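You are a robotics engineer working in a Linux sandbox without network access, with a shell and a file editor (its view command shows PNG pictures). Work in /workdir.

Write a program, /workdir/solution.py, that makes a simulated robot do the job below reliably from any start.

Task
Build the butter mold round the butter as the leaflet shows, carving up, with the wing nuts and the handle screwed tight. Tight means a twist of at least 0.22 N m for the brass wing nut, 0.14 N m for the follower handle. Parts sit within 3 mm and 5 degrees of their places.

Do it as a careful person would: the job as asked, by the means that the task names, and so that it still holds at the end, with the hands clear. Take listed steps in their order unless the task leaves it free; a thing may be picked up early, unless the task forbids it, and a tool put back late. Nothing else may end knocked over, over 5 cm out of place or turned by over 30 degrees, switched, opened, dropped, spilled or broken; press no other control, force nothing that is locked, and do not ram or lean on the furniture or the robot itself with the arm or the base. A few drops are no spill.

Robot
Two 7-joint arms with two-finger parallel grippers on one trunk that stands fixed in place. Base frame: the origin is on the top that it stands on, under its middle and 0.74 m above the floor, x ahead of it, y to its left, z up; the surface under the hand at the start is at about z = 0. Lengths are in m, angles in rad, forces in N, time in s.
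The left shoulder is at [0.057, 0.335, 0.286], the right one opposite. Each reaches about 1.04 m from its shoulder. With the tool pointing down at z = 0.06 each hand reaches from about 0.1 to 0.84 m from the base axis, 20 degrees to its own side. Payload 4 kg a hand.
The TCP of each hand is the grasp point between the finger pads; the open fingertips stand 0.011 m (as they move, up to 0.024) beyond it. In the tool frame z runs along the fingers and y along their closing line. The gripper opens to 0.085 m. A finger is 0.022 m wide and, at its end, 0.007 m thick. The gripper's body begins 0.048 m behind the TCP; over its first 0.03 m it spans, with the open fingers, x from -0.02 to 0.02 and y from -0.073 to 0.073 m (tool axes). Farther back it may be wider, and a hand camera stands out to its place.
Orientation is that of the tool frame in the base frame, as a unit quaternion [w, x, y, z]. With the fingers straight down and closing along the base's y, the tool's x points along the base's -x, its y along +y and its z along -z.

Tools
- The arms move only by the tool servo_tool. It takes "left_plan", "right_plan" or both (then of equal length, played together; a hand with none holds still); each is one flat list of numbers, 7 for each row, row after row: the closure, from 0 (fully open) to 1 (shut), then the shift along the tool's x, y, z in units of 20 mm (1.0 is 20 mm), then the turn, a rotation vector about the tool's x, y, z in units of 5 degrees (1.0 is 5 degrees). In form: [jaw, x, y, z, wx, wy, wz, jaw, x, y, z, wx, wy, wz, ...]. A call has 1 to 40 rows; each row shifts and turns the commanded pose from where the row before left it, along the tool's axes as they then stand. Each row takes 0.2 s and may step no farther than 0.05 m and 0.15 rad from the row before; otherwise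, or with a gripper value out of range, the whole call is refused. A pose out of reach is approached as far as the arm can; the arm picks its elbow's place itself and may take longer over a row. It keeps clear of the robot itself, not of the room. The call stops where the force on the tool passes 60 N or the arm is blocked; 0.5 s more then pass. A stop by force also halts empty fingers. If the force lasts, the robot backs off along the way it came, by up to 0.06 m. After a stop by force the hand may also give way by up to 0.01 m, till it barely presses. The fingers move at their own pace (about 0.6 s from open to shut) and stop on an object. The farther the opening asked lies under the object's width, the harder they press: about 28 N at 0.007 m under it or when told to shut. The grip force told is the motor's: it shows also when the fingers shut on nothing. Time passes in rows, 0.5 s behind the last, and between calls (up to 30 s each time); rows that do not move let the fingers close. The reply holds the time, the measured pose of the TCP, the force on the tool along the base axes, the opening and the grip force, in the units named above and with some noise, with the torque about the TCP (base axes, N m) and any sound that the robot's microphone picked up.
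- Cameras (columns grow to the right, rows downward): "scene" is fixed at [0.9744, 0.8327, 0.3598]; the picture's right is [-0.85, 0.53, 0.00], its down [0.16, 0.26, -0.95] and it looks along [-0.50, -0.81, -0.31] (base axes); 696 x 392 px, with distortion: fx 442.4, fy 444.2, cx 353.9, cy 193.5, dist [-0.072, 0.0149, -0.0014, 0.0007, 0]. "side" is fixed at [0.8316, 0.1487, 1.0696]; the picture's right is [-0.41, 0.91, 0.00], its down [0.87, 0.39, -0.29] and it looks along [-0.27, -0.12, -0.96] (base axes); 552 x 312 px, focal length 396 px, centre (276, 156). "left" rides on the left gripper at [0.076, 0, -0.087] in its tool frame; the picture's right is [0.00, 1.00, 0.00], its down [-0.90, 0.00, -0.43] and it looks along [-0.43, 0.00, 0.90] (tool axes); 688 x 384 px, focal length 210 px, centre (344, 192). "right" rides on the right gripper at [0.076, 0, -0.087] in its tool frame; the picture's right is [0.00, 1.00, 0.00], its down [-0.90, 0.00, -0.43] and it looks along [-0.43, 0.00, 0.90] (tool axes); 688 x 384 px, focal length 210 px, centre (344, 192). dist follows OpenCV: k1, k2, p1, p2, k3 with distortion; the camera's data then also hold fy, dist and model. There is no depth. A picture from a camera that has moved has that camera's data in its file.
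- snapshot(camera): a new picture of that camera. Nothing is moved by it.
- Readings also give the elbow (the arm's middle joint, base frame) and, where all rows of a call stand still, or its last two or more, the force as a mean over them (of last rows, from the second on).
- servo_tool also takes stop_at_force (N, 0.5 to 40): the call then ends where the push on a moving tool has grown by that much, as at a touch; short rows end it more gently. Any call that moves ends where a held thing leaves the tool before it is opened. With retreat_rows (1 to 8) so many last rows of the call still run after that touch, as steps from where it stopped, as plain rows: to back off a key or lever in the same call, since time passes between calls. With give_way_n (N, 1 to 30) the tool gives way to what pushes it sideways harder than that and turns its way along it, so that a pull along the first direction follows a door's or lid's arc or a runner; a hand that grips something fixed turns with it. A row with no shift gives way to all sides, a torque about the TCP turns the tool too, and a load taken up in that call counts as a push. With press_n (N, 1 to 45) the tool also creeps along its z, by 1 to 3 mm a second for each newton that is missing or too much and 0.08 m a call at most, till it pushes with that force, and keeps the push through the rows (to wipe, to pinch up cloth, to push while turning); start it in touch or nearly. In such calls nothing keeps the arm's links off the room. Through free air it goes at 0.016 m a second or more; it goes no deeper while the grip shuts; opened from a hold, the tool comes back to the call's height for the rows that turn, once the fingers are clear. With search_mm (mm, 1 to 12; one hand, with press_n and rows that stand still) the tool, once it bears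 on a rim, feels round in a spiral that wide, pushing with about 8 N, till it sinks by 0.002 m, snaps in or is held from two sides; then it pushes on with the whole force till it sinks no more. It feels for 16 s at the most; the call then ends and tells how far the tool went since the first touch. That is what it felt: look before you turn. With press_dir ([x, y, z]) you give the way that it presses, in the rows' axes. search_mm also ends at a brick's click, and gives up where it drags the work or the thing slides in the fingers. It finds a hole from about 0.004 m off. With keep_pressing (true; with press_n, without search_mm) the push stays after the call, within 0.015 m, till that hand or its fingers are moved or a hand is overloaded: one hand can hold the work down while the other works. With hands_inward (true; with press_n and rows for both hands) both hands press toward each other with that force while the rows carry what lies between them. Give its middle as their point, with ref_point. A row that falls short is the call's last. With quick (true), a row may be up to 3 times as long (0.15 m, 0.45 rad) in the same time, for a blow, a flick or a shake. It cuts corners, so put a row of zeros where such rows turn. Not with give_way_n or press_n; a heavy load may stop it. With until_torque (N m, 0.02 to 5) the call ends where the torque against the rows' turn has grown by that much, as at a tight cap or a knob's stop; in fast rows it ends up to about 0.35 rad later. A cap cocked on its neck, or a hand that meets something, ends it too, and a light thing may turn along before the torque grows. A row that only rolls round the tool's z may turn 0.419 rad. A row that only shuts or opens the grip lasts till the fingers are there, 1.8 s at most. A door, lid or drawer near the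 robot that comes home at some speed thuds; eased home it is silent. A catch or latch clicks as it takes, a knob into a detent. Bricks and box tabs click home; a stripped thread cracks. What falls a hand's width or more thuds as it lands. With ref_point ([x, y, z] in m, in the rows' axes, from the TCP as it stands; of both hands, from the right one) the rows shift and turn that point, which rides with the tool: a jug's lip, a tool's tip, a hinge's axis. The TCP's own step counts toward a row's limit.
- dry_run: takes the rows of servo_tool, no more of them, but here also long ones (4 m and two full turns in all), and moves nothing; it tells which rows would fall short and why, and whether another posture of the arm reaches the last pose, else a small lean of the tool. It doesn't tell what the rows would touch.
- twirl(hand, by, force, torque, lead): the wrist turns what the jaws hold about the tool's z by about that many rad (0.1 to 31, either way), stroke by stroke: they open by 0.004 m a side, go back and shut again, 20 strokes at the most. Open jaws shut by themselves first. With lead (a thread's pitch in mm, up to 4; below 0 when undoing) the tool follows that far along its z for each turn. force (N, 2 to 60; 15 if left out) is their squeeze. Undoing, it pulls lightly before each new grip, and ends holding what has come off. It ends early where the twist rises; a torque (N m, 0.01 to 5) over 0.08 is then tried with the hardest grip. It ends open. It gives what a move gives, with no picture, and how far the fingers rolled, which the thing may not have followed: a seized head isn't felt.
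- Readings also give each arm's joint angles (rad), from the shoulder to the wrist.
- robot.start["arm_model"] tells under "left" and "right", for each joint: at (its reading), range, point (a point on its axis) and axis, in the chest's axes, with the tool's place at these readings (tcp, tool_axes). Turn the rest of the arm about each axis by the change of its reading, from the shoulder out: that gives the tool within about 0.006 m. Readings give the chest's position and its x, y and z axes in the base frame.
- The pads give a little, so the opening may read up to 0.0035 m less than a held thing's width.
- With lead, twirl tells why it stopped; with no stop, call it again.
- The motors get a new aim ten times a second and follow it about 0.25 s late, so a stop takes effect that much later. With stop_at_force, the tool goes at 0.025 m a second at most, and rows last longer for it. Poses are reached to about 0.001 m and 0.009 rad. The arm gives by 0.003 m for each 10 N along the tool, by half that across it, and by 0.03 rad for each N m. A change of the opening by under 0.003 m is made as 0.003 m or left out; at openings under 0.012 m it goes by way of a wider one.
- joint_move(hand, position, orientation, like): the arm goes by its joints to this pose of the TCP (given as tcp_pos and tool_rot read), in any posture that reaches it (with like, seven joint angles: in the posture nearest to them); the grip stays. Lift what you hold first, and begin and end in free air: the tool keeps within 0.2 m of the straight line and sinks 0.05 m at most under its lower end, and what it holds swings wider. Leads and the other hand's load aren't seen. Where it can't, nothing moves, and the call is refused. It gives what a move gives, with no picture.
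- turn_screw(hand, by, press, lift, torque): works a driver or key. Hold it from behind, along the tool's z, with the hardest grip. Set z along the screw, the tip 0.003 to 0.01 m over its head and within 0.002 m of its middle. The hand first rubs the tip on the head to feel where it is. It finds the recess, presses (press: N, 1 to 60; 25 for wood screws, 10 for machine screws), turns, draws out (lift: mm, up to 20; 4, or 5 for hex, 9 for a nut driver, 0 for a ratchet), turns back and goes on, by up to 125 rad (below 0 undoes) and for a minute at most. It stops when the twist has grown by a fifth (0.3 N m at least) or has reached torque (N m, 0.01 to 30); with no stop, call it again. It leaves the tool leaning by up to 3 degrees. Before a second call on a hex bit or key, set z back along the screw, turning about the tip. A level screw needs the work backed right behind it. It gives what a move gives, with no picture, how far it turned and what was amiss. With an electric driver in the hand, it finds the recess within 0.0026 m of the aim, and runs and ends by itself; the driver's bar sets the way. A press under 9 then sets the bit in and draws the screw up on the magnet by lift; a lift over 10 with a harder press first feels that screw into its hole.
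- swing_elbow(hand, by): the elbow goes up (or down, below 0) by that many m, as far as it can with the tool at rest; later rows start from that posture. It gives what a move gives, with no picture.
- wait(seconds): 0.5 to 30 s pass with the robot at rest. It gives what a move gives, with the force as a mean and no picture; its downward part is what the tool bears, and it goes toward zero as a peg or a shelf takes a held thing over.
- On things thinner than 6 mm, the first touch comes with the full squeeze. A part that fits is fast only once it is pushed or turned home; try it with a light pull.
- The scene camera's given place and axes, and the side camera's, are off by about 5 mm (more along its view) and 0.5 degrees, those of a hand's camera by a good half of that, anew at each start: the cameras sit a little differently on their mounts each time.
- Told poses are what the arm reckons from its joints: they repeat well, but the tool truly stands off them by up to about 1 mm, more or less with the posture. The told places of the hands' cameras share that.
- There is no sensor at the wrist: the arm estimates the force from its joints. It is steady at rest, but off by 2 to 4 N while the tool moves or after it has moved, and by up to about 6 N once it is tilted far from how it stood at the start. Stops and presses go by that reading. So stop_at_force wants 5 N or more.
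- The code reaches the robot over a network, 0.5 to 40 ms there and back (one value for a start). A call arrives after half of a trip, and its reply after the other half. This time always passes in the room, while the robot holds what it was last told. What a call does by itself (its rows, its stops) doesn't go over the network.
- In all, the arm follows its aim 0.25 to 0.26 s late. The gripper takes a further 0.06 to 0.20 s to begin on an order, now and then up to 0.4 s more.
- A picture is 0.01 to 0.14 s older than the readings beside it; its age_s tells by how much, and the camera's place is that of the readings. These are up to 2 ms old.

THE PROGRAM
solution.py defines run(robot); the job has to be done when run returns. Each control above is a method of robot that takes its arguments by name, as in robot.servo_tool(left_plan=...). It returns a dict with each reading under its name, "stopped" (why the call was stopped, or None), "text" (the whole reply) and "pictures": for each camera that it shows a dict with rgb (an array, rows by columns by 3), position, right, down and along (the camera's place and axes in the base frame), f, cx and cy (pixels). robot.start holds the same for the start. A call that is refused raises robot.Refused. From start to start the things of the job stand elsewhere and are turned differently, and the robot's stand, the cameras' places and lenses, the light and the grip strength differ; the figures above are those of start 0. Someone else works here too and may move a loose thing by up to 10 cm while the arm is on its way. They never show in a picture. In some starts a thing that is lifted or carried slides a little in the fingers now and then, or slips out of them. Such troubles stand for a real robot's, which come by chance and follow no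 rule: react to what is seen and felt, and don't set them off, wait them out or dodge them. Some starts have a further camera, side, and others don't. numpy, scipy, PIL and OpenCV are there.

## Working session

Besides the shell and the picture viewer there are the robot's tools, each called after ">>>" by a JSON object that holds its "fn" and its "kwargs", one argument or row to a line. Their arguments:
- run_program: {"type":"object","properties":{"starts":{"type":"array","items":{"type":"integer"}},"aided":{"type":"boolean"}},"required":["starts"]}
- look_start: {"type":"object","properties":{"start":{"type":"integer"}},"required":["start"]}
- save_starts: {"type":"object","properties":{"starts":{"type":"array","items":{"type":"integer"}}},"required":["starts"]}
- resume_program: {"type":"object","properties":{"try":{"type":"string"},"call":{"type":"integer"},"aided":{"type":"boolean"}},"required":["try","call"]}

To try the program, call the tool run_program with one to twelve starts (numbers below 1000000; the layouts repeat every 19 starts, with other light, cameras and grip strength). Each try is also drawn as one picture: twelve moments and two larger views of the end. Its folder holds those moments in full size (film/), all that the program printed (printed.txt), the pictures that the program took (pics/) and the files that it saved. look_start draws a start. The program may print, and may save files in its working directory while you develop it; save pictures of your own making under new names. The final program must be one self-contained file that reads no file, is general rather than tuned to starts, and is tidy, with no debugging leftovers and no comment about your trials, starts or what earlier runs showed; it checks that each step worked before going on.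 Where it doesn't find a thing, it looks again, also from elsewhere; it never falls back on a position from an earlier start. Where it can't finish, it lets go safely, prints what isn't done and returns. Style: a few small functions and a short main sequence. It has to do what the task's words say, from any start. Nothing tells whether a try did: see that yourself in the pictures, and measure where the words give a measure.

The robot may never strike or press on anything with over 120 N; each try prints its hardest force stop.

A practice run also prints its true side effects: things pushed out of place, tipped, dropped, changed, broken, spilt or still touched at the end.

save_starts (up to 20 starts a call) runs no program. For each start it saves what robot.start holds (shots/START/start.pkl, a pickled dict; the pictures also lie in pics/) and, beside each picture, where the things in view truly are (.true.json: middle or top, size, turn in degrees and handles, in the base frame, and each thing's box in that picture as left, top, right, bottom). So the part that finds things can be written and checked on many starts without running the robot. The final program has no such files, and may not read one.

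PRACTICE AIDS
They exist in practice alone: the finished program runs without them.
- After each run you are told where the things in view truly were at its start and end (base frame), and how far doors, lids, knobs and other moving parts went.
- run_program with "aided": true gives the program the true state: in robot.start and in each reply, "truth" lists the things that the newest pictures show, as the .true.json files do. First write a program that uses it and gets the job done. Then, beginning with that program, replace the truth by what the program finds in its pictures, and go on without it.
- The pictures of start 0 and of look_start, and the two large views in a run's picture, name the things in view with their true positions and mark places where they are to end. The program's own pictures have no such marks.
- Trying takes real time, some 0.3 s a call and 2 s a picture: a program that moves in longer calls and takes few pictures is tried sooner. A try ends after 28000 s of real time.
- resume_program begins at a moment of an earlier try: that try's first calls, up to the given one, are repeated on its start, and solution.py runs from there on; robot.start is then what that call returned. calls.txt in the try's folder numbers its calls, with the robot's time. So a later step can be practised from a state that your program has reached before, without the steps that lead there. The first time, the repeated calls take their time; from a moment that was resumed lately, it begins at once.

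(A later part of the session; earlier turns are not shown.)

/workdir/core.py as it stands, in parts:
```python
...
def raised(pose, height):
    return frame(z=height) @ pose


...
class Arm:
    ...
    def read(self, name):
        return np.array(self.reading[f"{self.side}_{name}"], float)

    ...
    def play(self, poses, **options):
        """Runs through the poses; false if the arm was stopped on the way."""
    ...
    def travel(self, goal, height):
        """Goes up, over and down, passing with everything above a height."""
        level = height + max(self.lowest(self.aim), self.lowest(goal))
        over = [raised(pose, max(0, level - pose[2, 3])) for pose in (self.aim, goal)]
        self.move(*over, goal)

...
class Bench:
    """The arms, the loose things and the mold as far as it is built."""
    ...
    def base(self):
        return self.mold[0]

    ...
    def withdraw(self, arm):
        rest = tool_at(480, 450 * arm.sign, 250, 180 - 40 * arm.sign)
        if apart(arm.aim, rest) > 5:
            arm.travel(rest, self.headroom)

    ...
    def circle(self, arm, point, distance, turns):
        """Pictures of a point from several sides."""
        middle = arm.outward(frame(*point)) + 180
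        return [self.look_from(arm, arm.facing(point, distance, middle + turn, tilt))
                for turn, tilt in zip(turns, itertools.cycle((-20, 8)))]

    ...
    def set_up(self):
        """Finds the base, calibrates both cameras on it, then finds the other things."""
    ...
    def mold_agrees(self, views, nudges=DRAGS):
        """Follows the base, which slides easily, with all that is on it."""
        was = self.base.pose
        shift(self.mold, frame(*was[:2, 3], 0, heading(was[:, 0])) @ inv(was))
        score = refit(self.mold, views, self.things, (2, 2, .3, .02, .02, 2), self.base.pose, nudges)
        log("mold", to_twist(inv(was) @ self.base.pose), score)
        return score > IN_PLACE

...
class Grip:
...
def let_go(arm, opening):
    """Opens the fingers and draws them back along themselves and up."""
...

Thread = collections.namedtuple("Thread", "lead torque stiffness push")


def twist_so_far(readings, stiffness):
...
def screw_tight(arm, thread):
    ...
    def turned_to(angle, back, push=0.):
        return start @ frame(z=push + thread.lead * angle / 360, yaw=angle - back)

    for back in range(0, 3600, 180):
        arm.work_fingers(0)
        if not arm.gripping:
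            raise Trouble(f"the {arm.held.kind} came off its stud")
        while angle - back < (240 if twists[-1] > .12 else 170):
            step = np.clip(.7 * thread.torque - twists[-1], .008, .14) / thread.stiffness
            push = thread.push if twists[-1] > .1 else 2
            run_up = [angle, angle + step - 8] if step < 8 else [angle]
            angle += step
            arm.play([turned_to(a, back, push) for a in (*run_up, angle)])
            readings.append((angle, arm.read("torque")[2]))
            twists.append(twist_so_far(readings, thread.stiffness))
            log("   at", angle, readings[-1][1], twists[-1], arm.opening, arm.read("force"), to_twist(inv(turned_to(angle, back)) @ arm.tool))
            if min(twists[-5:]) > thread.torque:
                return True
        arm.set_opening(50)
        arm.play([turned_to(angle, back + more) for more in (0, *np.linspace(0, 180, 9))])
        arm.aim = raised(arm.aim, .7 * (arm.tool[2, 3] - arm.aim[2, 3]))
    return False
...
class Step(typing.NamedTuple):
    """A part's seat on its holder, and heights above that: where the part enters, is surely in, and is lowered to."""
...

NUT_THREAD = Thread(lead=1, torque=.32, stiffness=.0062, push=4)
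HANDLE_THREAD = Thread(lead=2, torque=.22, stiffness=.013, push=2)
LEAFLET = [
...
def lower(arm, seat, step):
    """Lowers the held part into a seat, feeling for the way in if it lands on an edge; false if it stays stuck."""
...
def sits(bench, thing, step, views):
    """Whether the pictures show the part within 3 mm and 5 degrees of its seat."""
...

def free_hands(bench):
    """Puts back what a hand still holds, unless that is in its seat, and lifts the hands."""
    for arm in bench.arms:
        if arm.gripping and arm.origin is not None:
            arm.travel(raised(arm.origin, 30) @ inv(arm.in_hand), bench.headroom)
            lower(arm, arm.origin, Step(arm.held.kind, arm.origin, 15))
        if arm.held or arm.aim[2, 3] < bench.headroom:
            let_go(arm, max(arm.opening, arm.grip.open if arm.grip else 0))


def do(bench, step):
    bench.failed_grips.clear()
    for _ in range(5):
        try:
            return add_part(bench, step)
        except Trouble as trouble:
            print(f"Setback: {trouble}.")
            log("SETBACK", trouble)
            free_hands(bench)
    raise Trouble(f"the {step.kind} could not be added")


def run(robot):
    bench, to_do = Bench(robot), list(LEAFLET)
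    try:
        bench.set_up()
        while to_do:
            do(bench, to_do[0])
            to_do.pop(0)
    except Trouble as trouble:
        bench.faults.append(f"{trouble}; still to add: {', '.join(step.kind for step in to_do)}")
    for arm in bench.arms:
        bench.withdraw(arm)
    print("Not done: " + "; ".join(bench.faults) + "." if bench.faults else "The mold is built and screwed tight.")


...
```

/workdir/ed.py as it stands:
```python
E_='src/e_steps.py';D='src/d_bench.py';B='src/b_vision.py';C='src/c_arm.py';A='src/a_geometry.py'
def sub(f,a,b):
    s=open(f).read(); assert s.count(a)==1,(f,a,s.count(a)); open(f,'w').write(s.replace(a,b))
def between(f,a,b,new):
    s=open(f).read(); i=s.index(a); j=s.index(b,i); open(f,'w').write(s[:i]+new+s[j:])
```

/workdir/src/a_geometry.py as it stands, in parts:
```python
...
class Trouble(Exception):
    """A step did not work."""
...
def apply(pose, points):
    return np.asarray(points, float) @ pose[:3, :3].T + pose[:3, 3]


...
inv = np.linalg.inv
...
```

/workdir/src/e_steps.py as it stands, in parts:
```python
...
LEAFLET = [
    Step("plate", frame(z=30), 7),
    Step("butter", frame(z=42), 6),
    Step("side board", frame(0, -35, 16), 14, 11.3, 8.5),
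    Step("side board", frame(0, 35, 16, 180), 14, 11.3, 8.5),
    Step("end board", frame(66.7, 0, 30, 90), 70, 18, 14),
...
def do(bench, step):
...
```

>>> {"fn": "resume_program", "kwargs": {
  "try": "023_start10",
  "call": 762,
  "aided": true
}}

```text
start 10: the program ran to its end; ended at 1454 s after 82 calls; force stops 0; side effects: none; picture: runs/024_start10/film.png
truly, at the start (base frame, m): mold base middle [0.431, -0.039, 0.062], turned -152.0 degrees; carved plate middle [0.392, 0.174, 0.018], turned 90.0 degrees; butter block middle [0.58, -0.377, 0.03], turned -93.0 degrees; side board middle [0.379, -0.344, 0.046], turned 89.0 degrees; end board middle [0.493, -0.406, 0.039], turned 89.0 degrees; yoke middle [0.545, 0.243, 0.02], turned -3.0 degrees; side board middle [0.434, -0.345, 0.046], turned 89.0 degrees; end board middle [0.495, -0.286, 0.039], turned 89.0 degrees; yoke middle [0.513, 0.381, 0.018], turned -179.0 degrees; follower board middle [0.487, 0.174, 0.025], turned 90.0 degrees; brass wing nut middle [0.587, 0.144, 0.014], turned 90.0 degrees; brass wing nut middle [0.441, 0.28, 0.012], turned 153.0 degrees; follower handle middle [0.404, 0.394, 0.015], turned 170.0 degrees; enamel tray middle [0.492, 0.229, 0.008], turned 90.0 degrees; butter mold leaflet middle [0.182, -0.065, 0.133], turned 90.0 degrees; enamel tray middle [0.489, -0.346, 0.01], turned 89.0 degrees
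truly, at the end (base frame, m): mold base middle [0.435, -0.039, 0.062], turned -153.0 degrees; butter block middle [0.435, -0.039, 0.068], turned 27.0 degrees; side board middle [0.419, -0.008, 0.058], turned -152.0 degrees; end board middle [0.375, -0.069, 0.065], turned 116.0 degrees; yoke middle [0.508, -0.001, 0.1], turned 28.0 degrees; side board middle [0.451, -0.07, 0.058], turned 27.0 degrees; end board middle [0.495, -0.009, 0.065], turned 116.0 degrees; yoke middle [0.362, -0.077, 0.1], turned -152.0 degrees; follower board middle [0.435, -0.039, 0.107], turned 29.0 degrees; brass wing nut middle [0.508, -0.001, 0.126], turned -159.0 degrees; brass wing nut middle [0.361, -0.077, 0.126], turned 4.0 degrees; follower handle middle [0.435, -0.039, 0.137], turned -96.0 degrees; butter mold leaflet middle [0.182, -0.065, 0.133], turned 90.0 degrees; enamel tray middle [0.489, -0.346, 0.01], turned 89.0 degrees; enamel tray middle [0.492, 0.229, 0.008], turned 90.0 degrees; yellow t-shirt middle [0.163, -0.537, 0.034], its own corners (two of the hem, then the upper outer ends) [[0.163, -0.467, 0.002], [0.163, -0.524, 0.001], [0.069, -0.565, 0.001], [0.245, -0.477, 0.005]], the middle of its top edge [0.158, -0.628, 0.002], 21% lying open
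0), ('follower han', -87.0, 136.0)]
   6 0.1 [('mold base', -152.0, 62.0), ('follower boa', 27.0, 107.0), ('follower han', -95.0, 136.0)]
   7 0.23 [('mold base', -152.0, 62.0), ('follower boa', 27.0, 107.0), ('follower han', -99.0, 136.0)]
back 1352.4 [436.6 -37.7 165.9] F [1.8, 3.7, 3.0] T [-0.46, -0.06, -0.22] w 0.0313 q7 0.18 None
    [('mold base', -152.0, 62.0), ('follower boa', 29.0, 107.0), ('follower han', -39.0, 137.0)]
twirl 1366.4 [435.6 -37.2 165.7] F [-2.9, 1.7, 1.5] T [-0.31, -0.32, -0.05] w 0.0473 q7 0.059 the twist at the wrist rose to the torque asked for
    [] {'stopped': 'the twist at the wrist rose to the torque asked for', 't': 1366.4, 'fingers rolled': 0.733, 'strokes': 2}
    [('mold base', -152.0, 62.0), ('follower boa', 29.0, 107.0), ('follower han', -95.0, 137.0)]
back 1369.3 [435.2 -37.9 166. ] F [-1.4, 0.9, 1.8] T [-0.12, -0.13, -0.13] w 0.0316 q7 -0.915 None
    [('mold base', -152.0, 62.0), ('follower boa', 29.0, 107.0), ('follower han', -35.0, 137.0)]
twirl 1383.1 [435.2 -37.9 165.1] F [-0.8, -0.1, -0.7] T [-0.15, -0.12, -0.17] w 0.0473 q7 -0.951 the twist at the wrist rose to the torque asked for
    [] {'stopped': 'the twist at the wrist rose to the torque asked for', 't': 1383.1, 'fingers rolled': 0.733, 'strokes': 2}
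    [('mold base', -152.0, 62.0), ('follower boa', 29.0, 107.0), ('follower han', -95.0, 137.0)]
back 1386.2 [435.5 -38.3 165.6] F [-3.6, 2.4, 2.6] T [-0.41, -0.44, -0.12] w 0.0316 q7 -1.939 None
    [('mold base', -152.0, 62.0), ('follower boa', 29.0, 107.0), ('follower han', -35.0, 137.0)]
twirl 1418.3 [434.9 -37.5 167. ] F [-1.6, 2.0, 0.3] T [-0.22, -0.33, -0.09] w 0.0473 q7 0.145 the twist at the wrist rose to the torque asked for
    [] {'stopped': 'the twist at the wrist rose to the torque asked for', 't': 1418.3, 'fingers rolled': 5.585, 'strokes': 4}
    [('mold base', -152.0, 62.0), ('follower boa', 29.0, 107.0), ('follower han', -95.0, 137.0)]
back 1421.1 [434.8 -38.  167.2] F [-1.9, 0.9, 2.9] T [-0.43, -0.31, -0.15] w 0.0316 q7 -0.559 None
    [('mold base', -152.0, 62.0), ('follower boa', 28.0, 107.0), ('follower han', -36.0, 137.0)]
twirl 1453.6 [436.2 -36.9 169.4] F [-2.0, 1.3, 0.3] T [-0.23, -0.3, -0.17] w 0.0469 q7 0.564 the twist at the wrist rose to the torque asked for
    [] {'stopped': 'the twist at the wrist rose to the torque asked for', 't': 1453.6, 'fingers rolled': 5.027, 'strokes': 4}
    [('mold base', -153.0, 62.0), ('follower boa', 29.0, 107.0), ('follower han', -96.0, 137.0)]
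```

```bash
cd /workdir; cat runs/024_start10/printed.txt | sed "s/('mold base', //; s/('follower boa', //; s/('follower han', //" | cut -c1-230 | head -48; cat runs/024_start10/first.txt | head -8 | cut -c1-400
```

```text
[-152.0, 62.0), 28.0, 107.0), -97.0, 142.0)]
twirl 1300.5 [436.  -37.7 165.4] F [-0.4, 1.2, 1.0] T [-0.17, -0.07, -0.19] w 0.0473 q7 2.962 None
    [] {'stopped': None, 't': 1300.5, 'fingers rolled': 17.977, 'strokes': 6}
    [-152.0, 62.0), 27.0, 107.0), -47.0, 137.0)]
twirl 1324.0 [436.2 -38.1 165.1] F [-2.2, 0.6, 1.0] T [0.0, -0.28, -0.08] w 0.0473 q7 0.133 the twist at the wrist rose to the torque asked for
    [] {'stopped': 'the twist at the wrist rose to the torque asked for', 't': 1324.0, 'fingers rolled': 0.733, 'strokes': 2}
    [-152.0, 62.0), 29.0, 107.0), -95.0, 137.0)]
back 1326.8 [436.1 -37.9 165.6] F [-0.8, 1.8, 0.9] T [-0.17, -0.14, -0.24] w 0.0316 q7 -0.494 None
    [-152.0, 62.0), 29.0, 107.0), -35.0, 137.0)]
   0 -0.08 [-152.0, 62.0), 28.0, 107.0), -43.0, 137.0)]
   1 -0.12 [-152.0, 62.0), 28.0, 107.0), -51.0, 137.0)]
   2 -0.22 [-152.0, 62.0), 28.0, 107.0), -60.0, 137.0)]
   3 -0.13 [-152.0, 62.0), 27.0, 107.0), -68.0, 137.0)]
   4 -0.18 [-152.0, 62.0), 27.0, 107.0), -75.0, 137.0)]
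   5 0.04 [-152.0, 62.0), 27.0, 107.0), -83.0, 137.0)]
   6 0.05 [-152.0, 62.0), 27.0, 107.0), -91.0, 137.0)]
   7 0.14 [-152.0, 62.0), 27.0, 107.0), -99.0, 137.0)]
back 1335.2 [436.4 -37.5 165.7] F [-0.7, 2.0, 3.5] T [-0.42, -0.09, -0.05] w 0.0316 q7 -0.166 None
    [-152.0, 62.0), 29.0, 107.0), -40.0, 137.0)]
   0 0.09 [-152.0, 62.0), 29.0, 107.0), -48.0, 137.0)]
   1 -0.16 [-152.0, 62.0), 29.0, 107.0), -56.0, 137.0)]
   2 -0.21 [-152.0, 62.0), 28.0, 107.0), -64.0, 137.0)]
   3 -0.09 [-152.0, 62.0), 27.0, 107.0), -72.0, 136.0)]
   4 0.0 [-152.0, 62.0), 27.0, 107.0), -80.0, 137.0)]
   5 0.06 [-152.0, 62.0), 27.0, 107.0), -88.0, 136.0)]
   6 0.07 [-152.0, 62.0), 27.0, 107.0), -96.0, 137.0)]
   7 -0.05 [-152.0, 62.0), 27.0, 107.0), -99.0, 137.0)]
back 1343.7 [436.2 -37.4 166.2] F [0.0, -0.1, 4.0] T [0.08, 0.04, -0.25] w 0.0316 q7 0.105 None
    [-152.0, 62.0), 28.0, 107.0), -39.0, 137.0)]
   0 0.02 [-152.0, 62.0), 28.0, 107.0), -47.0, 137.0)]
   1 -0.24 [-152.0, 62.0), 28.0, 107.0), -55.0, 137.0)]
   2 -0.16 [-152.0, 62.0), 28.0, 107.0), -64.0, 136.0)]
   3 -0.1 [-152.0, 62.0), 28.0, 107.0), -71.0, 137.0)]
   4 0.02 [-152.0, 62.0), 27.0, 107.0), -79.0, 136.0)]
   5 -0.05 [-152.0, 62.0), 27.0, 107.0), -87.0, 136.0)]
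   6 0.1 [-152.0, 62.0), 27.0, 107.0), -95.0, 136.0)]
   7 0.23 [-152.0, 62.0), 27.0, 107.0), -99.0, 136.0)]
back 1352.4 [436.6 -37.7 165.9] F [1.8, 3.7, 3.0] T [-0.46, -0.06, -0.22] w 0.0313 q7 0.18 None
    [-152.0, 62.0), 29.0, 107.0), -39.0, 137.0)]
twirl 1366.4 [435.6 -37.2 165.7] F [-2.9, 1.7, 1.5] T [-0.31, -0.32, -0.05] w 0.0473 q7 0.059 the twist at the wrist rose to the torque asked for
    [] {'stopped': 'the twist at the wrist rose to the torque asked for', 't': 1366.4, 'fingers rolled': 0.733, 'strokes': 2}
    [-152.0, 62.0), 29.0, 107.0), -95.0, 137.0)]
back 1369.3 [435.2 -37.9 166. ] F [-1.4, 0.9, 1.8] T [-0.12, -0.13, -0.13] w 0.0316 q7 -0.915 None
    [-152.0, 62.0), 29.0, 107.0), -35.0, 137.0)]
twirl 1383.1 [435.2 -37.9 165.1] F [-0.8, -0.1, -0.7] T [-0.15, -0.12, -0.17] w 0.0473 q7 -0.951 the twist at the wrist rose to the torque asked for
    [] {'stopped': 'the twist at the wrist rose to the torque asked for', 't': 1383.1, 'fingers rolled': 0.733, 'strokes': 2}
    [-152.0, 62.0), 29.0, 107.0), -95.0, 137.0)]
back 1386.2 [435.5 -38.3 165.6] F [-3.6, 2.4, 2.6] T [-0.41, -0.44, -0.12] w 0.0316 q7 -1.939 None
t: 1300.5
left_tcp_pos: [0.436, -0.0377, 0.1654]
left_tool_rot: [0.004, 0.534, 0.845, -0.002]
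left_force: [-0.4, 1.2, 1.0]
left_mean force: [-0.77, 1.16, 1.41]
left_torque: [-0.17, -0.07, -0.19]
left_grip_width: 0.0473
left_finger_force: 0.0
```

```bash
cd /workdir && for d in runs/022_start2 runs/017_start18 runs/017_start9 runs/007_start2 runs/007_start3 runs/007_start4 runs/007_start5 runs/007_start6 runs/007_start7; do echo $d $(stat -c %y $d/solution.py | cut -c12-19) $(stat -c %y $d/printed.txt | cut -c12-19); done; stat -c '%n %y' runs/024_start10/*.txt runs/024_start10/solution.py
```

```text
runs/022_start2 01:42:08 02:00:02
runs/017_start18 23:44:49 00:16:30
runs/017_start9 23:44:49 00:00:25
runs/007_start2 21:51:43 21:51:43
runs/007_start3 21:52:08 21:52:08
runs/007_start4 21:51:43 21:51:43
runs/007_start5 21:51:20 21:51:20
runs/007_start6 21:51:19 21:51:20
runs/007_start7 21:51:19 21:52:28
runs/024_start10/calls.txt 1970-01-01 00:00:00.000000000 +0000
runs/024_start10/first.txt 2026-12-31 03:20:17.578976675 +0000
runs/024_start10/printed.txt 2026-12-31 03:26:56.353889429 +0000
runs/024_start10/second.txt 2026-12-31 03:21:05.291991452 +0000
runs/024_start10/solution.py 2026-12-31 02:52:39.408397570 +0000
```

```bash
cd /workdir && cat > t_tight.py <<'E'
import numpy as np
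rng=np.random.default_rng(0)
def est(samples,k):
    angles,readings=np.transpose(samples)
    ramps=k*np.maximum(angles-angles[-1]+np.arange(100)[:,None],0)
    return ramps[(readings-ramps).var(1).argmin(),-1]
def sim(target,k,snug,fine,need,lead,cap):
    kt=k*rng.uniform(.75,1.3);b=rng.normal(-.08,.04);a=0;S=[(-99,0)]*3;n=0;E=[0]*need;wob=rng.uniform(0,6.28)
    while min(E[-need:])<target:
        st=90 if a*lead/360<4.5 else np.clip(.7*target-E[-1],fine,.14)/k;a+=st
        S.append((a,b+.02*np.sin(np.radians(a%180*2)+wob)+rng.normal(0,.08)+min(cap,kt*max(0,a-snug))));E.append(est(S,k));n+=1
    return kt*max(0,a-snug),n
for name,k,snug,lead,caps,opts in (('nut',.0062,2120,1,(9,.3),[(.32,.008,5),(.3,.012,5),(.3,.015,4),(.31,.012,5)]),('handle',.009,1030,2,(9,.2),[(.22,.008,5),(.22,.012,5),(.23,.015,4),(.24,.012,5)])):
  for cap in caps:
    for target,fine,need in opts:
        R=np.array([sim(target,k,snug+rng.uniform(0,100),fine,need,lead,cap) for _ in range(1000)])
        print(name,cap,target,fine,need,np.percentile(R[:,0],[0,.2,1,50,98,100]).round(2),R[:,1].mean().round())
E
python t_tight.py
```

```text
Still running in the background as job /tmp/bash_jobs.1000/ece0ffe17d11 (pid 5753).
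```

```bash
cd /workdir && kill -- -$(cat /tmp/bash_jobs.1000/ece0ffe17d11/pid); cat /tmp/bash_jobs.1000/ece0ffe17d11/stdout; cat > t_tight.py <<'E'
import numpy as np,sys
rng=np.random.default_rng(0)
def est(samples,k):
    angles,readings=np.transpose(samples)
    ramps=k*np.maximum(angles-angles[-1]+np.arange(100)[:,None],0)
    return ramps[(readings-ramps).var(1).argmin(),-1]
def sim(target,k,snug,fine,need,lead,cap):
    kt=k*rng.uniform(.75,1.3);b=rng.normal(-.08,.04);a=0;S=[(-99,0)]*3;n=0;E=[0]*need;wob=rng.uniform(0,6.28)
    while min(E[-need:])<target and n<200:
        st=90 if a*lead/360<4.5 else np.clip(.7*target-E[-1],fine,.14)/k;a+=st
        S.append((a,b+.02*np.sin(np.radians(a%180*2)+wob)+rng.normal(0,.08)+min(cap,kt*max(0,a-snug))));E.append(est(S,k));n+=1
    return kt*max(0,a-snug),n
for name,k,snug,lead,caps,opts in (('nut',.0062,2120,1,(9,.3,.25),[(.32,.008,5),(.3,.012,5),(.3,.015,4)]),('handle',.009,1030,2,(9,.2,.16),[(.22,.008,5),(.22,.012,5),(.23,.015,4)])):
  for cap in caps:
    for target,fine,need in opts:
        R=np.array([sim(target,k,snug+rng.uniform(0,100),fine,need,lead,cap) for _ in range(300)])
        print(name,cap,target,fine,need,np.percentile(R[:,0],[0,1,50,98,100]).round(2),R[:,1].mean().round(),(R[:,1]>=200).mean(),flush=True)
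E
OMP_NUM_THREADS=1 timeout 300 python t_tight.py
```

```text
nut 9 0.32 0.008 5 [0.29 0.29 0.37 0.45 0.47] 60.0 0.0
nut 9 0.3 0.012 5 [0.26 0.29 0.37 0.44 0.5 ] 58.0 0.0
nut 9 0.3 0.015 4 [0.26 0.27 0.37 0.45 0.49] 55.0 0.0
nut 0.3 0.32 0.008 5 [0.28 0.3  0.37 0.51 0.62] 63.0 0.0
nut 0.3 0.3 0.012 5 [0.26 0.27 0.37 0.52 0.6 ] 58.0 0.0
nut 0.3 0.3 0.015 4 [0.28 0.28 0.37 0.52 0.64] 56.0 0.0
nut 0.25 0.32 0.008 5 [0.28 0.3  0.44 0.66 0.71] 69.0 0.0
nut 0.25 0.3 0.012 5 [0.25 0.27 0.4  0.61 0.66] 61.0 0.0
nut 0.25 0.3 0.015 4 [0.26 0.28 0.4  0.64 0.74] 58.0 0.0
handle 9 0.22 0.008 5 [0.16 0.18 0.27 0.36 0.44] 43.0 0.0
handle 9 0.22 0.012 5 [0.17 0.21 0.3  0.38 0.44] 41.0 0.0
handle 9 0.23 0.015 4 [0.16 0.2  0.3  0.39 0.44] 39.0 0.0
handle 0.2 0.22 0.008 5 [0.16 0.19 0.3  0.53 1.28] 48.0 0.0
handle 0.2 0.22 0.012 5 [0.17 0.2  0.31 0.6  9.61] 44.0 0.0033333333333333335
handle 0.2 0.23 0.015 4 [0.16 0.2  0.33 0.67 7.1 ] 42.0 0.0033333333333333335
handle 0.16 0.22 0.008 5 [ 0.19  0.19  0.37  9.68 10.44] 69.0 0.11
handle 0.16 0.22 0.012 5 [ 0.19  0.2   0.38 11.22 14.91] 62.0 0.09
handle 0.16 0.23 0.015 4 [ 0.13  0.19  0.41 13.02 14.25] 65.0 0.12333333333333334
```

```bash
cd /workdir
python - <<'E'
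from ed import *
sub(E_,'''            step = np.clip(.7 * thread.torque - twists[-1], .008, .14) / thread.stiffness
            push = thread.push if twists[-1] > .1 else 2
            run_up = [angle, angle + step - 8] if step < 8 else [angle]
            angle += step
            arm.play([turned_to(a, back, push) for a in (*run_up, angle)])
''','''            step = np.clip(.7 * thread.torque - twists[-1], .01, .14) / thread.stiffness
            if thread.lead * angle / 360 < FREE_RUN:
                step = 90
            push = thread.push if twists[-1] > .1 else 2
            way = (0, step - 8, step) if step < 8 else np.linspace(0, step, int(step / 23) + 2)
            arm.play([turned_to(angle + more, back, push) for more in way])
            angle += step
''')
sub(E_,'''Thread = collections.namedtuple("Thread", "lead torque stiffness push")
''','''Thread = collections.namedtuple("Thread", "lead torque stiffness push")
FREE_RUN = 4.4
''')
sub(E_,"torque=.32, stiffness=.0062","torque=.31, stiffness=.0062")
sub(E_,"torque=.22, stiffness=.013","torque=.23, stiffness=.009")
between(E_,"def free_hands(bench):","def do(bench, step):",'''def free_hands(bench):
    """Puts back what a hand still holds, unless that is in its seat, and lifts the hands."""
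    for arm in bench.arms:
        with contextlib.suppress(Trouble):
            if arm.gripping and arm.origin is not None:
                arm.travel(raised(arm.origin, 30) @ inv(arm.in_hand), bench.headroom)
                lower(arm, arm.origin, Step(arm.held.kind, arm.origin, 15))
        with contextlib.suppress(Trouble):
            if arm.held or arm.aim[2, 3] < bench.headroom:
                let_go(arm, max(arm.opening, arm.grip.open if arm.grip else 0))


''')
s=open(E_).read();i=s.index("def run(robot):")
open(E_,'w').write(s[:i]+'''def inspect(bench):
    """A last look round the finished mold."""
    arm = bench.arms[0]
    views = bench.circle(arm, apply(bench.base.pose, (0, 0, 90)), 240, (-100, -30, 30, 100))
    if not bench.mold_agrees(views):
        raise Trouble("the finished mold does not look as it should")
    for thing in bench.mold[3:]:
        step = thing.step
        if not sits(bench, thing, step, views):
            bench.faults.append(f"a {thing.kind} is not seen in its seat")


def run(robot):
    bench, to_do = Bench(robot), list(LEAFLET)
    try:
        bench.set_up()
        while to_do:
            do(bench, to_do[0])
            to_do.pop(0)
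    except Trouble as trouble:
        bench.faults.append(f"{trouble}; still to add: {', '.join(step.kind for step in to_do)}")
    free_hands(bench)
    for arm in bench.arms:
        with contextlib.suppress(Trouble):
            bench.withdraw(arm)
    print("Not done: " + "; ".join(bench.faults) + "." if bench.faults else "The mold is built and screwed tight.")
''')
E
head -30 src/a_geometry.py; grep -n "^def \|^class \|^    def " src/b_vision.py src/a_geometry.py
```

```text
"""Builds the butter mold round the butter, in the order that its leaflet shows.

Lengths are in mm and angles in degrees; a pose is a 4 x 4 matrix in the robot's base frame.
Parts are found by fitting their edges to the pictures of the hand cameras.
"""
import collections
import functools
import itertools
import typing

import cv2
import numpy as np
from scipy.spatial import ConvexHull
from scipy.spatial.transform import Rotation


class Trouble(Exception):
    """A step did not work."""


# ---------------------------------------------------------------- poses

def frame(x=0., y=0., z=0., yaw=0., pitch=0., roll=0.):
    pose = np.eye(4)
    pose[:3, :3] = Rotation.from_euler("ZYX", [yaw, pitch, roll], degrees=True).as_matrix()
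    pose[:3, 3] = x, y, z
    return pose


def from_twist(twist):
src/b_vision.py:3:class Thing:
src/b_vision.py:4:    def __init__(self, kind, pose):
src/b_vision.py:8:    def shape(self):
src/b_vision.py:12:    def middle(self):
src/b_vision.py:16:    def upright(self):
src/b_vision.py:20:def finger_reach(opening):
src/b_vision.py:25:def gripper_pieces(opening):
src/b_vision.py:36:class View:
src/b_vision.py:39:    def __init__(self, picture, tool, opening, camera):
src/b_vision.py:48:    def eye(self):
src/b_vision.py:51:    def pixels(self, seen):
src/b_vision.py:60:    def project(self, points):
src/b_vision.py:63:    def mask(self, pieces):
src/b_vision.py:70:    def free_of(self, things):
src/b_vision.py:74:def sample(image, pixels):
src/b_vision.py:79:def ramp(value, zero, one):
src/b_vision.py:83:def table_hue(views):
src/b_vision.py:91:def likeness(kind, rgb, table_hue):
src/b_vision.py:106:def visible_edges(view, thing, others):
src/b_vision.py:138:def edge_offsets(view, pixels, normals, reach):
src/b_vision.py:156:def edge_terms(things, views, others, reach):
src/b_vision.py:168:def twist_rows(axes, points, slopes):
src/b_vision.py:174:def robust_step(rows, errors, weights, prior, so_far, scale):
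src/b_vision.py:186:def shift(things, motion):
src/b_vision.py:191:def fit(things, views, others, spread, axes, reaches=(5, 3, 2, 1.5)):
src/b_vision.py:203:def agreement(things, views, others):
src/b_vision.py:209:def refit(things, views, others, spread, axes, nudges=(np.eye(4),), margin=.08):
src/b_vision.py:226:def calibrate(camera, base, views):
src/b_vision.py:259:def plan_picture(kind, views, xs, ys, height, known):
src/b_vision.py:274:def outline_from_above(shape, pose, height):
src/b_vision.py:285:def template(kind, way, yaw, cell):
src/b_vision.py:302:def candidates(kind, views, area, known, number):
src/b_vision.py:325:def colour_agreement(thing, views):
src/b_vision.py:338:def overlap(a, b):
src/b_vision.py:345:def freedom(thing):
src/b_vision.py:351:def search(kind, views, area, others, number, guesses=()):
src/b_vision.py:373:def carving_shows(view, plate):
src/b_vision.py:382:def clutter(view, point):
src/a_geometry.py:17:class Trouble(Exception):
src/a_geometry.py:23:def frame(x=0., y=0., z=0., yaw=0., pitch=0., roll=0.):
src/a_geometry.py:30:def from_twist(twist):
src/a_geometry.py:37:def to_twist(pose):
src/a_geometry.py:41:def apply(pose, points):
src/a_geometry.py:45:def heading(vector):
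src/a_geometry.py:49:def wrap(angle, period=360):
src/a_geometry.py:53:def unit(vectors):
src/a_geometry.py:57:def angle_between(a, b):
src/a_geometry.py:61:def apart(a, b):
src/a_geometry.py:71:def box(x0, x1, y0, y1, z0, z1):
src/a_geometry.py:75:def rounded(corners, radius):
src/a_geometry.py:81:def turned(profile, x=0.):
src/a_geometry.py:87:def mirrored(piece, axis=0):
src/a_geometry.py:91:class Shape:
src/a_geometry.py:94:    def __init__(self, pieces, holes=(), spacing=2.5):
src/a_geometry.py:114:    def edge_samples(hull, spacing):
src/a_geometry.py:125:    def distance(self, points):
src/a_geometry.py:129:    def hides(self, eye, points):
src/a_geometry.py:138:def depth_outside(solid, points):
src/a_geometry.py:142:def tray(rim):
```

```bash
cd /workdir && cat src/b_vision.py; sed -n 140,170p src/a_geometry.py
```

```text
# ---------------------------------------------------------------- things and the gripper

class Thing:
    def __init__(self, kind, pose):
        self.kind, self.pose, self.score = kind, pose, 0

    @property
    def shape(self):
        return SHAPES[self.kind]

    @property
    def middle(self):
        return apply(self.pose, (self.shape.low + self.shape.high) / 2)

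    @property
    def upright(self):
        return self.pose[2, 2] > .9


def finger_reach(opening):
    """How far the fingertips stand beyond the TCP: they move on an arc as they close."""
    return np.sqrt(57.5 ** 2 - (opening / 2 - 5.65) ** 2) - 33.3


def gripper_pieces(opening):
    """Pads, finger backs, links and palm in the tool frame."""
    pad, tip = opening / 2, finger_reach(opening)
    link = np.vstack([box(-15, 15, pad + 3, pad + 20, tip - 52, tip - 40), box(-20, 20, 5, 62 + pad / 4, -80, -62)])
    back = np.vstack([box(-11, 11, pad + 6, pad + 11, tip - 20, tip - 17), box(-13, 13, pad + 6, pad + 19, tip - 45, tip - 38)])
    return [*mirrored(box(-11, 11, pad, pad + 7, tip - 38, tip), 1), *mirrored(back, 1), *mirrored(link, 1),
            box(-17, 17, -42, 42, -70, -48), box(-30, 30, -43, 43, -150, -70)]


# ---------------------------------------------------------------- pictures

class View:
    """One picture of a hand camera, with the pose that the tool had."""

    def __init__(self, picture, tool, opening, camera):
        self.picture, self.tool, self.camera = picture, tool, camera
        self.rgb = cv2.GaussianBlur(picture["rgb"].astype(np.float32), (0, 0), .6)
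        self.focal = np.array([picture["f"], picture.get("fy", picture["f"])])
        self.centre = np.array([picture["cx"], picture["cy"]]) - .5
        self.clear = self.mask(apply(tool, piece) for piece in gripper_pieces(opening))
        self.clear[:6] = self.clear[-6:] = self.clear[:, :6] = self.clear[:, -6:] = 0

    @property
    def eye(self):
        return self.tool @ self.camera.mount

    def pixels(self, seen):
        """Where points, given in the camera's frame, appear."""
        flat = seen[..., :2] / np.maximum(seen[..., 2:], 5)
        if "dist" in self.picture:
            k1, k2 = self.picture["dist"][:2]
            r2 = np.minimum((flat ** 2).sum(-1, keepdims=True), 4)
            flat = flat * (1 + k1 * r2 + k2 * r2 ** 2)
        return flat * self.focal + self.centre

    def project(self, points):
        return self.pixels(apply(inv(self.eye), points))

    def mask(self, pieces):
        """Zero where convex pieces cover the picture, one elsewhere."""
        free = np.ones(self.rgb.shape[:2], np.float32)
        for piece in pieces:
            cv2.fillConvexPoly(free, cv2.convexHull(self.project(piece).round().astype(np.int32)), 0)
        return cv2.erode(free, np.ones((5, 5)))

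    def free_of(self, things):
        return self.mask(apply(t.pose, piece) for t in things if t.kind != "tray" for piece in t.shape.pieces)


def sample(image, pixels):
    grid = np.float32(pixels).reshape(len(pixels), -1, 2)
    return cv2.remap(image, grid, None, cv2.INTER_LINEAR).reshape(pixels.shape[:-1] + image.shape[2:])


def ramp(value, zero, one):
    return np.clip((value - zero) / (one - zero), 0, 1)


def table_hue(views):
    """The table top's hue, against which the woods and the brass are told apart."""
    top = np.stack(np.meshgrid(np.arange(360, 680, 5.), np.arange(-560, 560, 5.), [0.]), -1)[:, :, 0]
    colours = np.vstack([sample(v.rgb, v.project(top))[sample(v.clear, v.project(top)) > .9] for v in views])
    hue, saturation, value = cv2.cvtColor(colours[None] / 255, cv2.COLOR_RGB2HSV)[0].T
    return np.median(hue[(saturation > .22) & (value > .25) & (value < .95) & (hue < 60)])


def likeness(kind, rgb, table_hue):
    """How well colours suit a kind of thing, from 0 to 1. Pale things may be burnt out to white."""
    hue, saturation, value = np.moveaxis(cv2.cvtColor(rgb / 255, cv2.COLOR_RGB2HSV), -1, 0)
    if kind in ("plate", "yoke", "handle"):
        return ramp(hue, table_hue - 1.5, table_hue - 4.5) * ramp(saturation, .3, .42) * ramp(value, .12, .2)
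    if kind == "wing nut":
        return ramp(hue, table_hue + 4, table_hue + 9) * ramp(hue, 80, 66) * ramp(saturation, .36, .52)
    if kind == "tray":
        return ramp(saturation, .35, .22)
    pale = ramp(hue, table_hue + 2, table_hue + 7) * ramp(hue, 85, 70) * ramp(saturation, .1, .2) * ramp(value, .3, .5)
    return np.maximum(pale, ramp(value, .93, .98))


# ---------------------------------------------------------------- fitting a part's edges

def visible_edges(view, thing, others):
    """The part's edge samples that the picture should show: points, pixels, normals and their stakes in a score."""
    shape, eye = thing.shape, view.eye[:3, 3]
    local_eye = apply(inv(thing.pose), eye)
    rays = local_eye - shape.points
    front_a, front_b = (rays * shape.face_a).sum(1) > 0, (rays * shape.face_b).sum(1) > 0
    sharp = (shape.face_a * shape.face_b).sum(1) < .3
    outline = front_a != front_b
    index = np.flatnonzero(outline | (front_a & sharp))
    index = index[~shape.hides(local_eye, shape.points[index])]
    points = apply(thing.pose, shape.points[index])
    pixels = view.project(points)
    if not len(index):
        return points, pixels, pixels, index
    along = unit(view.project(points + shape.tangents[index] @ thing.pose[:3, :3].T) - pixels)
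    normals = along[:, ::-1] * (1, -1)
    keep = sample(view.clear, pixels) > .99
    for other in others:
        if other is not thing and other.kind != "tray" and apart(other.pose, thing.pose) < 260:
            back = inv(other.pose)
            keep &= ~other.shape.hides(apply(back, eye), apply(back, points))
    offsets = pixels[None] - pixels[:, None]
    across, lengthwise = (abs((offsets * d[:, None]).sum(-1)) for d in (normals, along))
    crowded = (across > .7) & (across < 2.8) & (lengthwise < 2.2) & (outline[index][None] | ~outline[index][:, None])
    keep &= ~crowded.any(1)
    index = index[keep]
    direction = abs(shape.tangents[index]).argmax(1)
    rarity = np.sqrt(len(index) / 2 / np.maximum(np.bincount(direction)[direction], 8))
    broadside = np.linalg.norm(np.cross(shape.tangents[index], unit(rays[index])), axis=1)
    return points[keep], pixels[keep], normals[keep], np.where(outline[index], 1, .4) * rarity * broadside


def edge_offsets(view, pixels, normals, reach):
    """For each sample: how far along its normal the best edge lies, and that edge's contrast."""
    steps = np.arange(-reach - 2, reach + 2.01, .25)
    along = normals[:, ::-1] * (1, -1)
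    line = pixels[:, None] + steps[:, None] * normals[:, None]
    before, on, after = (sample(view.rgb, line + side * along[:, None]) for side in (-1.2, 0, 1.2))
    profile = (before + on + after) / 3
    contrast = np.linalg.norm(profile[:, 8:] - profile[:, :-8], axis=-1)
    slant = np.linalg.norm(after - before, axis=-1)[:, 4:-4]
    steps, rows = steps[4:-4], np.arange(len(pixels))
    peak = (contrast >= np.roll(contrast, 1, 1)) & (contrast > np.roll(contrast, -1, 1)) & (slant < .6 * contrast + 3)
    merit = peak * (abs(steps) <= reach) * np.sqrt(contrast) * np.exp(-.5 * (steps / reach) ** 2)
    best = np.clip(merit.argmax(1), 2, len(steps) - 3)
    a, b, c = (contrast[rows, best + k] for k in (-2, 0, 2))
    fine = np.clip(.25 * (a - c) / np.minimum(a - 2 * b + c, -1e-6), -.3, .3)
    return steps[best] + fine, b * (merit.max(1) > 0)


def edge_terms(things, views, others, reach):
    """Edge points, their pixel errors, weights, the errors' gradients in the base frame, and their stakes."""
    terms = [(np.zeros((0, 3)), np.zeros(0), np.zeros(0), np.zeros((0, 3)), np.zeros(0))]
    for thing, view in itertools.product(things, views):
        points, pixels, normals, stakes = visible_edges(view, thing, others)
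        if len(points):
            offsets, contrast = edge_offsets(view, pixels, normals, reach)
            slopes = np.stack([((view.project(points + step) - pixels) * normals).sum(1) for step in np.eye(3)], 1)
            terms.append((points, offsets, ramp(contrast, 7, 22), slopes, stakes))
    return map(np.concatenate, zip(*terms))


def twist_rows(axes, points, slopes):
    """The errors' gradients by a shift and turn about the given axes."""
    local, slopes = apply(inv(axes), points), slopes @ axes[:3, :3]
    return np.hstack([slopes, np.radians(np.cross(local, slopes))])


def robust_step(rows, errors, weights, prior, so_far, scale):
    """A weighted least squares step that ignores stray edges and heeds the prior spreads."""
    step = np.zeros(len(prior))
    for softness in (2, 1.4, 1, 1):
        w = weights / (1 + ((errors - rows @ step) / (scale * softness)) ** 2) ** 2 / EDGE_NOISE ** 2
        step = np.linalg.solve((rows.T * w) @ rows + np.diag(prior ** -2.), (rows.T * w) @ errors - so_far * prior ** -2.)
    return step


EDGE_NOISE = 1.2


def shift(things, motion):
    for thing in things:
        thing.pose = motion @ thing.pose


def fit(things, views, others, spread, axes, reaches=(5, 3, 2, 1.5)):
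    """Moves things together onto the pictures' edges and returns that motion. The spread is along the given axes."""
    twist, motion = np.zeros(6), np.eye(4)
    for reach in reaches:
        points, errors, weights, slopes, _ = edge_terms(things, views, others, reach)
        rows = twist_rows(axes @ frame(*twist[:3]), points, slopes)
        twist += robust_step(rows, errors, weights, np.array(spread, float), twist, reach / 2.5)
        before, motion = motion, axes @ from_twist(twist) @ inv(axes)
        shift(things, motion @ inv(before))
    return motion


def agreement(things, views, others):
    """The share of the expected edges that the pictures show; zero if too little is in sight."""
    _, errors, weights, _, stakes = edge_terms(things, views, others, 2)
    return (stakes * weights * ramp(abs(errors), 1.3, .6)).sum() / max(stakes.sum(), 16)


def refit(things, views, others, spread, axes, nudges=(np.eye(4),), margin=.08):
    """Fits things close to where they are thought to be, or from a nudge if that agrees better by a margin."""
    motion = fit(things, views, others, spread, axes, (3, 2, 1.5))
    score = agreement(things, views, others)
    trials = [(max(score, .35) + margin, score, motion)]
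    for nudge in nudges:
        start = axes @ nudge @ inv(axes)
        shift(things, start @ inv(motion))
        motion = fit(things, views, others, 6 * np.array(spread), start @ axes) @ start
        score = agreement(things, views, others)
        trials.append((score, score, motion))
    log("      trials", np.array([trial[1] for trial in trials]))
    _, score, best = max(trials, key=lambda trial: trial[0])
    shift(things, best @ inv(motion))
    return score


def calibrate(camera, base, views):
    """Finds the camera's true place on the hand from pictures of the base taken all round."""
    prior, total = np.array([30, 30, .5, .05, .05, 20, 3, 3, 6, .4, .4, .4]), np.zeros(12)
    base.pose = frame(*base.pose[:2, 3], 0, heading(base.pose[:, 0]))
    axes, base_before, mount_before = frame(*base.middle), base.pose, camera.mount
    for reach in (7, 5, 3, 2, 1.5, 1.5):
        terms = []
        for view in views:
            points, errors, weights, slopes, _ = edge_terms([base], [view], [], reach)
            terms.append((np.hstack([twist_rows(axes, points, slopes), -twist_rows(view.eye, points, slopes)]),
                          errors, weights))
        total += robust_step(*map(np.concatenate, zip(*terms)), prior, total, reach / 2.5)
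        base.pose = axes @ from_twist(total[:6]) @ inv(axes) @ base_before
        camera.mount = mount_before @ from_twist(total[6:])


# ---------------------------------------------------------------- searching for a part

# The ways in which each kind may rest: the pose at no turn, and the height at which its outline is sharpest.
RESTS = {
    "base": [(frame(), 30)],
    "tray": [(frame(), 18)],
    "plate": [(frame(z=12), 24), (frame(z=2), 14)],
    "butter": [(frame(z=4), 56)],
    "side board": [(frame(z=4), 88)],
    "end board": [(frame(z=4), 74)],
    "yoke": [(frame(z=2), 34)],
    "wing nut": [(frame(z=3), 15), (frame(y=10, z=10, roll=90), 11)],
    "follower": [(frame(z=12), 28), (frame(z=2), 18)],
    "handle": [(frame(y=26, z=15, roll=85), 18), (frame(z=2), 44)],
}


def plan_picture(kind, views, xs, ys, height, known):
    """The pictures, less the known things, on a level plane: two channels of edge direction and one of colour."""
    grid = np.stack([*np.meshgrid(xs, ys), np.full((len(ys), len(xs)), height)], -1)
    total, count = 0, 0
    for view in views:
        pixels = view.project(grid)
        flat, clear = sample(view.rgb, pixels), sample(view.clear * view.free_of(known), pixels)[..., None]
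        gx, gy = (cv2.Sobel(flat, -1, *order) / 4 for order in ((1, 0), (0, 1)))
        cos2, sin2, power = (gx * gx - gy * gy).sum(-1), 2 * (gx * gy).sum(-1), (gx * gx + gy * gy).sum(-1)
        total += clear * np.stack([cos2 / (power + 900), sin2 / (power + 900),
                                   likeness(kind, flat, view.camera.table_hue)], -1)
        count += clear
    return cv2.GaussianBlur(np.float32(total / np.maximum(count, 1)), (0, 0), .8)


def outline_from_above(shape, pose, height):
    """Edge points and their directions near a height, as seen from above."""
    eye = apply(inv(pose), (0, 0, 2000))
    front_a, front_b = ((faces @ unit(eye)) > .05 for faces in (shape.face_a, shape.face_b))
    points, tangents = apply(pose, shape.points), shape.tangents @ pose[:3, :3].T
    keep = (front_a != front_b) & ~shape.hides(eye, shape.points) & (abs(tangents[:, 2]) < .8)
    keep &= abs(points[:, 2] - height) < 10
    return points[keep, :2], np.arctan2(tangents[keep, 1], tangents[keep, 0])


@functools.cache
def template(kind, way, yaw, cell):
    """What plan_picture should look like round the part when it rests in that way."""
    rest, height = RESTS[kind][way]
    shape, pose = SHAPES[kind], frame(yaw=yaw) @ rest
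    corners = [apply(pose, piece)[:, :2] / cell for piece in shape.pieces]
    half = int(abs(np.vstack(corners)).max()) + 5
    cos2, sin2, inner = np.zeros((3, 2 * half + 1, 2 * half + 1), np.float32)
    points, directions = outline_from_above(shape, pose, height)
    cols, rows = (points / cell + half).round().astype(int).T
    np.add.at(cos2, (rows, cols), -np.cos(2 * directions) / len(points))
    np.add.at(sin2, (rows, cols), -np.sin(2 * directions) / len(points))
    for piece in corners:
        cv2.fillConvexPoly(inner, cv2.convexHull(np.int32((piece + half) * 16)), 1, shift=4)
    rim = cv2.dilate(inner, np.ones((7, 7))) - cv2.dilate(inner, np.ones((3, 3)))
    return cos2, sin2, .6 * inner / inner.sum() - .3 * rim / rim.sum()


def candidates(kind, views, area, known, number):
    """The most likely poses of a kind of part within an area (x0, x1, y0, y1)."""
    size = np.linalg.norm(SHAPES[kind].high - SHAPES[kind].low)
    cell = 1.5 * (1 + size // 150)
    xs, ys = (np.arange(low - size / 2, high + size / 2, cell) for low, high in (area[:2], area[2:]))
    inside = ((ys >= area[2]) & (ys <= area[3]))[:, None] & (xs >= area[0]) & (xs <= area[1])
    for way, (rest, height) in enumerate(RESTS[kind]):
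        channels = cv2.split(plan_picture(kind, views, xs, ys, height, known))
        one_sided = kind == "side board" or abs(rest[2, 2]) < .9
        best, best_yaw = np.full(inside.shape, -9.), np.zeros(inside.shape)
        for yaw in np.arange(0, 360 if one_sided else 180, min(10, 260 * cell / size)):
            kernels = template(kind, way, yaw, cell)
            score = sum(cv2.filter2D(c, -1, k, borderType=cv2.BORDER_CONSTANT) for c, k in zip(channels, kernels))
            best_yaw[score > best] = yaw
            best = np.maximum(best, score)
        best[~inside] = -9
        for _ in range(number):
            row, col = np.unravel_index(best.argmax(), best.shape)
            if best[row, col] > .25:
                yield frame(xs[col], ys[row], 0, best_yaw[row, col]) @ rest
            best[max(row - 6, 0):row + 7, max(col - 6, 0):col + 7] = -9


def colour_agreement(thing, views):
    """How well the colours just inside the part's upper edges suit it."""
    points = apply(thing.pose, thing.shape.core)
    points = points[points[:, 2] >= np.median(points[:, 2])]
    total = count = 0
    for view in views:
        pixels = view.project(points)[None]
        clear = sample(view.clear, pixels)
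        total += (clear * likeness(thing.kind, sample(view.rgb, pixels), view.camera.table_hue)).sum()
        count += clear.sum()
    return total / max(count, 1)


def overlap(a, b):
    """Whether two things would take up the same room."""
    if "tray" in (a.kind, b.kind):
        return a.kind == b.kind and apart(a.pose, b.pose) < 200
    return any((p.shape.distance(apply(inv(p.pose) @ q.pose, q.shape.core)) < -.5).mean() > .02 for p, q in ((a, b), (b, a)))


def freedom(thing):
    """How far a thing that rests somewhere may be off a first guess."""
    tilt = 8 if not thing.upright or thing.pose[2, 3] > 14.5 else 1.5 if thing.kind == "yoke" else .15
    return np.array([30, 30, 3, tilt, tilt, 20])


def search(kind, views, area, others, number, guesses=()):
    """Up to that many things of a kind that the pictures show in an area, the surest first."""
    scored = []
    for pose in [*guesses, *candidates(kind, views, area, others, number + 3)]:
        for yaw in (0, 180) if kind == "side board" else (0,):
            thing = Thing(kind, pose @ frame(yaw=yaw))
            fit([thing], views, others, freedom(thing), frame(*thing.middle))
            thing.score = agreement([thing], views, others) * min(1, .3 + colour_agreement(thing, views))
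            scored.append(thing)
    found = []
    for thing in sorted(scored, key=lambda thing: -thing.score):
        if thing.score > SURE and len(found) < number and not any(overlap(thing, other) for other in found + others):
            found.append(thing)
            log("found", kind, thing.score, thing.middle, heading(thing.pose[:, 0]), np.degrees(np.arccos(min(1, thing.pose[2, 2]))))
    return found


SURE = .2


# ---------------------------------------------------------------- other things to be read from a picture

def carving_shows(view, plate):
    """Whether the three rosettes on the plate's upper face look darker than the wood beside them."""
    spots = [(x + dx, y, 12) for x in (-23, 0, 23) for dx, y in itertools.product((-4.5, 4.5), (-4.5, 4.5))]
    rosettes, beside = (sample(view.rgb, view.project(apply(plate.pose, np.multiply(spots, (1, stretch, 1))))).sum(-1)
                        for stretch in (1, 3.4))
    log("carving", np.median(rosettes / beside))
    return np.median(rosettes / beside) < .93


def clutter(view, point):
    """From 0 where a plain surface shows round a point, to 1 where there are edges or it is hidden."""
    steps = np.arange(-34, 35, 2.)
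    pixels = view.project(point + np.stack(np.meshgrid(steps, steps, [0.]), -1)[:, :, 0])
    colours = sample(view.rgb, pixels)
    sharpest = max(np.linalg.norm(np.diff(colours, axis=axis), axis=-1).max() for axis in (0, 1))
    return max(ramp(sharpest, 15, 60), 1 - sample(view.clear, pixels).min())


def tray(rim):
    return Shape([box(-146, 146, -136, 136, 0, 4), *mirrored(box(146, 150, -132, 132, 0, rim)),
                  *mirrored(box(-142, 142, 136, 140, 0, rim), 1)], spacing=6)


EDGE_ROUNDING = .25
STUD_X, STUD_TOP, WALL_TOP = 83, 124, 100
WING = [(5.5, 9.5), (7, 3), (10.5, 3.5), (18, 12), (18, 17), (16, 19.6), (13, 20), (11, 18.5)]

# Each part has its origin in the middle of its underside, its length along x and its top toward z.
SHAPES = {
    "base": Shape([box(-105, 105, -56, 56, 0, 16), box(-92.5, 92.5, -28.7, 28.7, 16, 30),
                   *mirrored(box(-92.5, 92.5, 41.3, 56, 16, 30), 1), *mirrored(box(92.5, 105, -56, 56, 16, 30)),
                   *mirrored(turned([(2.8, 30), (3, 123), (2, STUD_TOP)], STUD_X)),
                   *mirrored(turned([(3.1, 30), (3.1, 36), (2.1, 37)], 45))]),
    "plate": Shape([box(-59.5, 59.5, -28, 28, 0, 12)], holes=[(-45, 12, 3.6), (45, 12, 3.6)]),
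    "butter": Shape([rounded(box(-52.3, 52.3, -23.3, 23.3, 2.7, 49.3), 3)]),
    "side board": Shape([box(-92, 92, -6, -2, 0, 84), box(-60.2, 60.2, -2, 6, 0, 84),
                         *mirrored(box(73.2, 92, -2, 6, 0, 84))]),
    "end board": Shape([box(-32.3, 32.3, -6, 6, 0, 70)]),
    "yoke": Shape([box(-56, 56, -9, 9, 16, 32), *mirrored(box(42, 56, -9, 9, 0, 16))], holes=[(0, 32, 3.9)]),
    "wing nut": Shape([turned([(8, 0), (8, 9.5)]),
                       *mirrored(np.array([(x, y, z) for x, z in WING for y in (-2.1, 2.1)]))],
                      holes=[(0, 9.5, 3)], spacing=1.5),
    "follower": Shape([box(-59.5, 59.5, -28, 28, 0, 16), turned([(3.5, 16), (3.5, 25), (2.5, 26)])]),
    "handle": Shape([turned([(13, 0), (13, 12), (10, 21)]),
                     turned([(10, 21), (16, 30), (16, 47), (9, 52), (3, 53)])]),
    "tray": tray(18),
}
```

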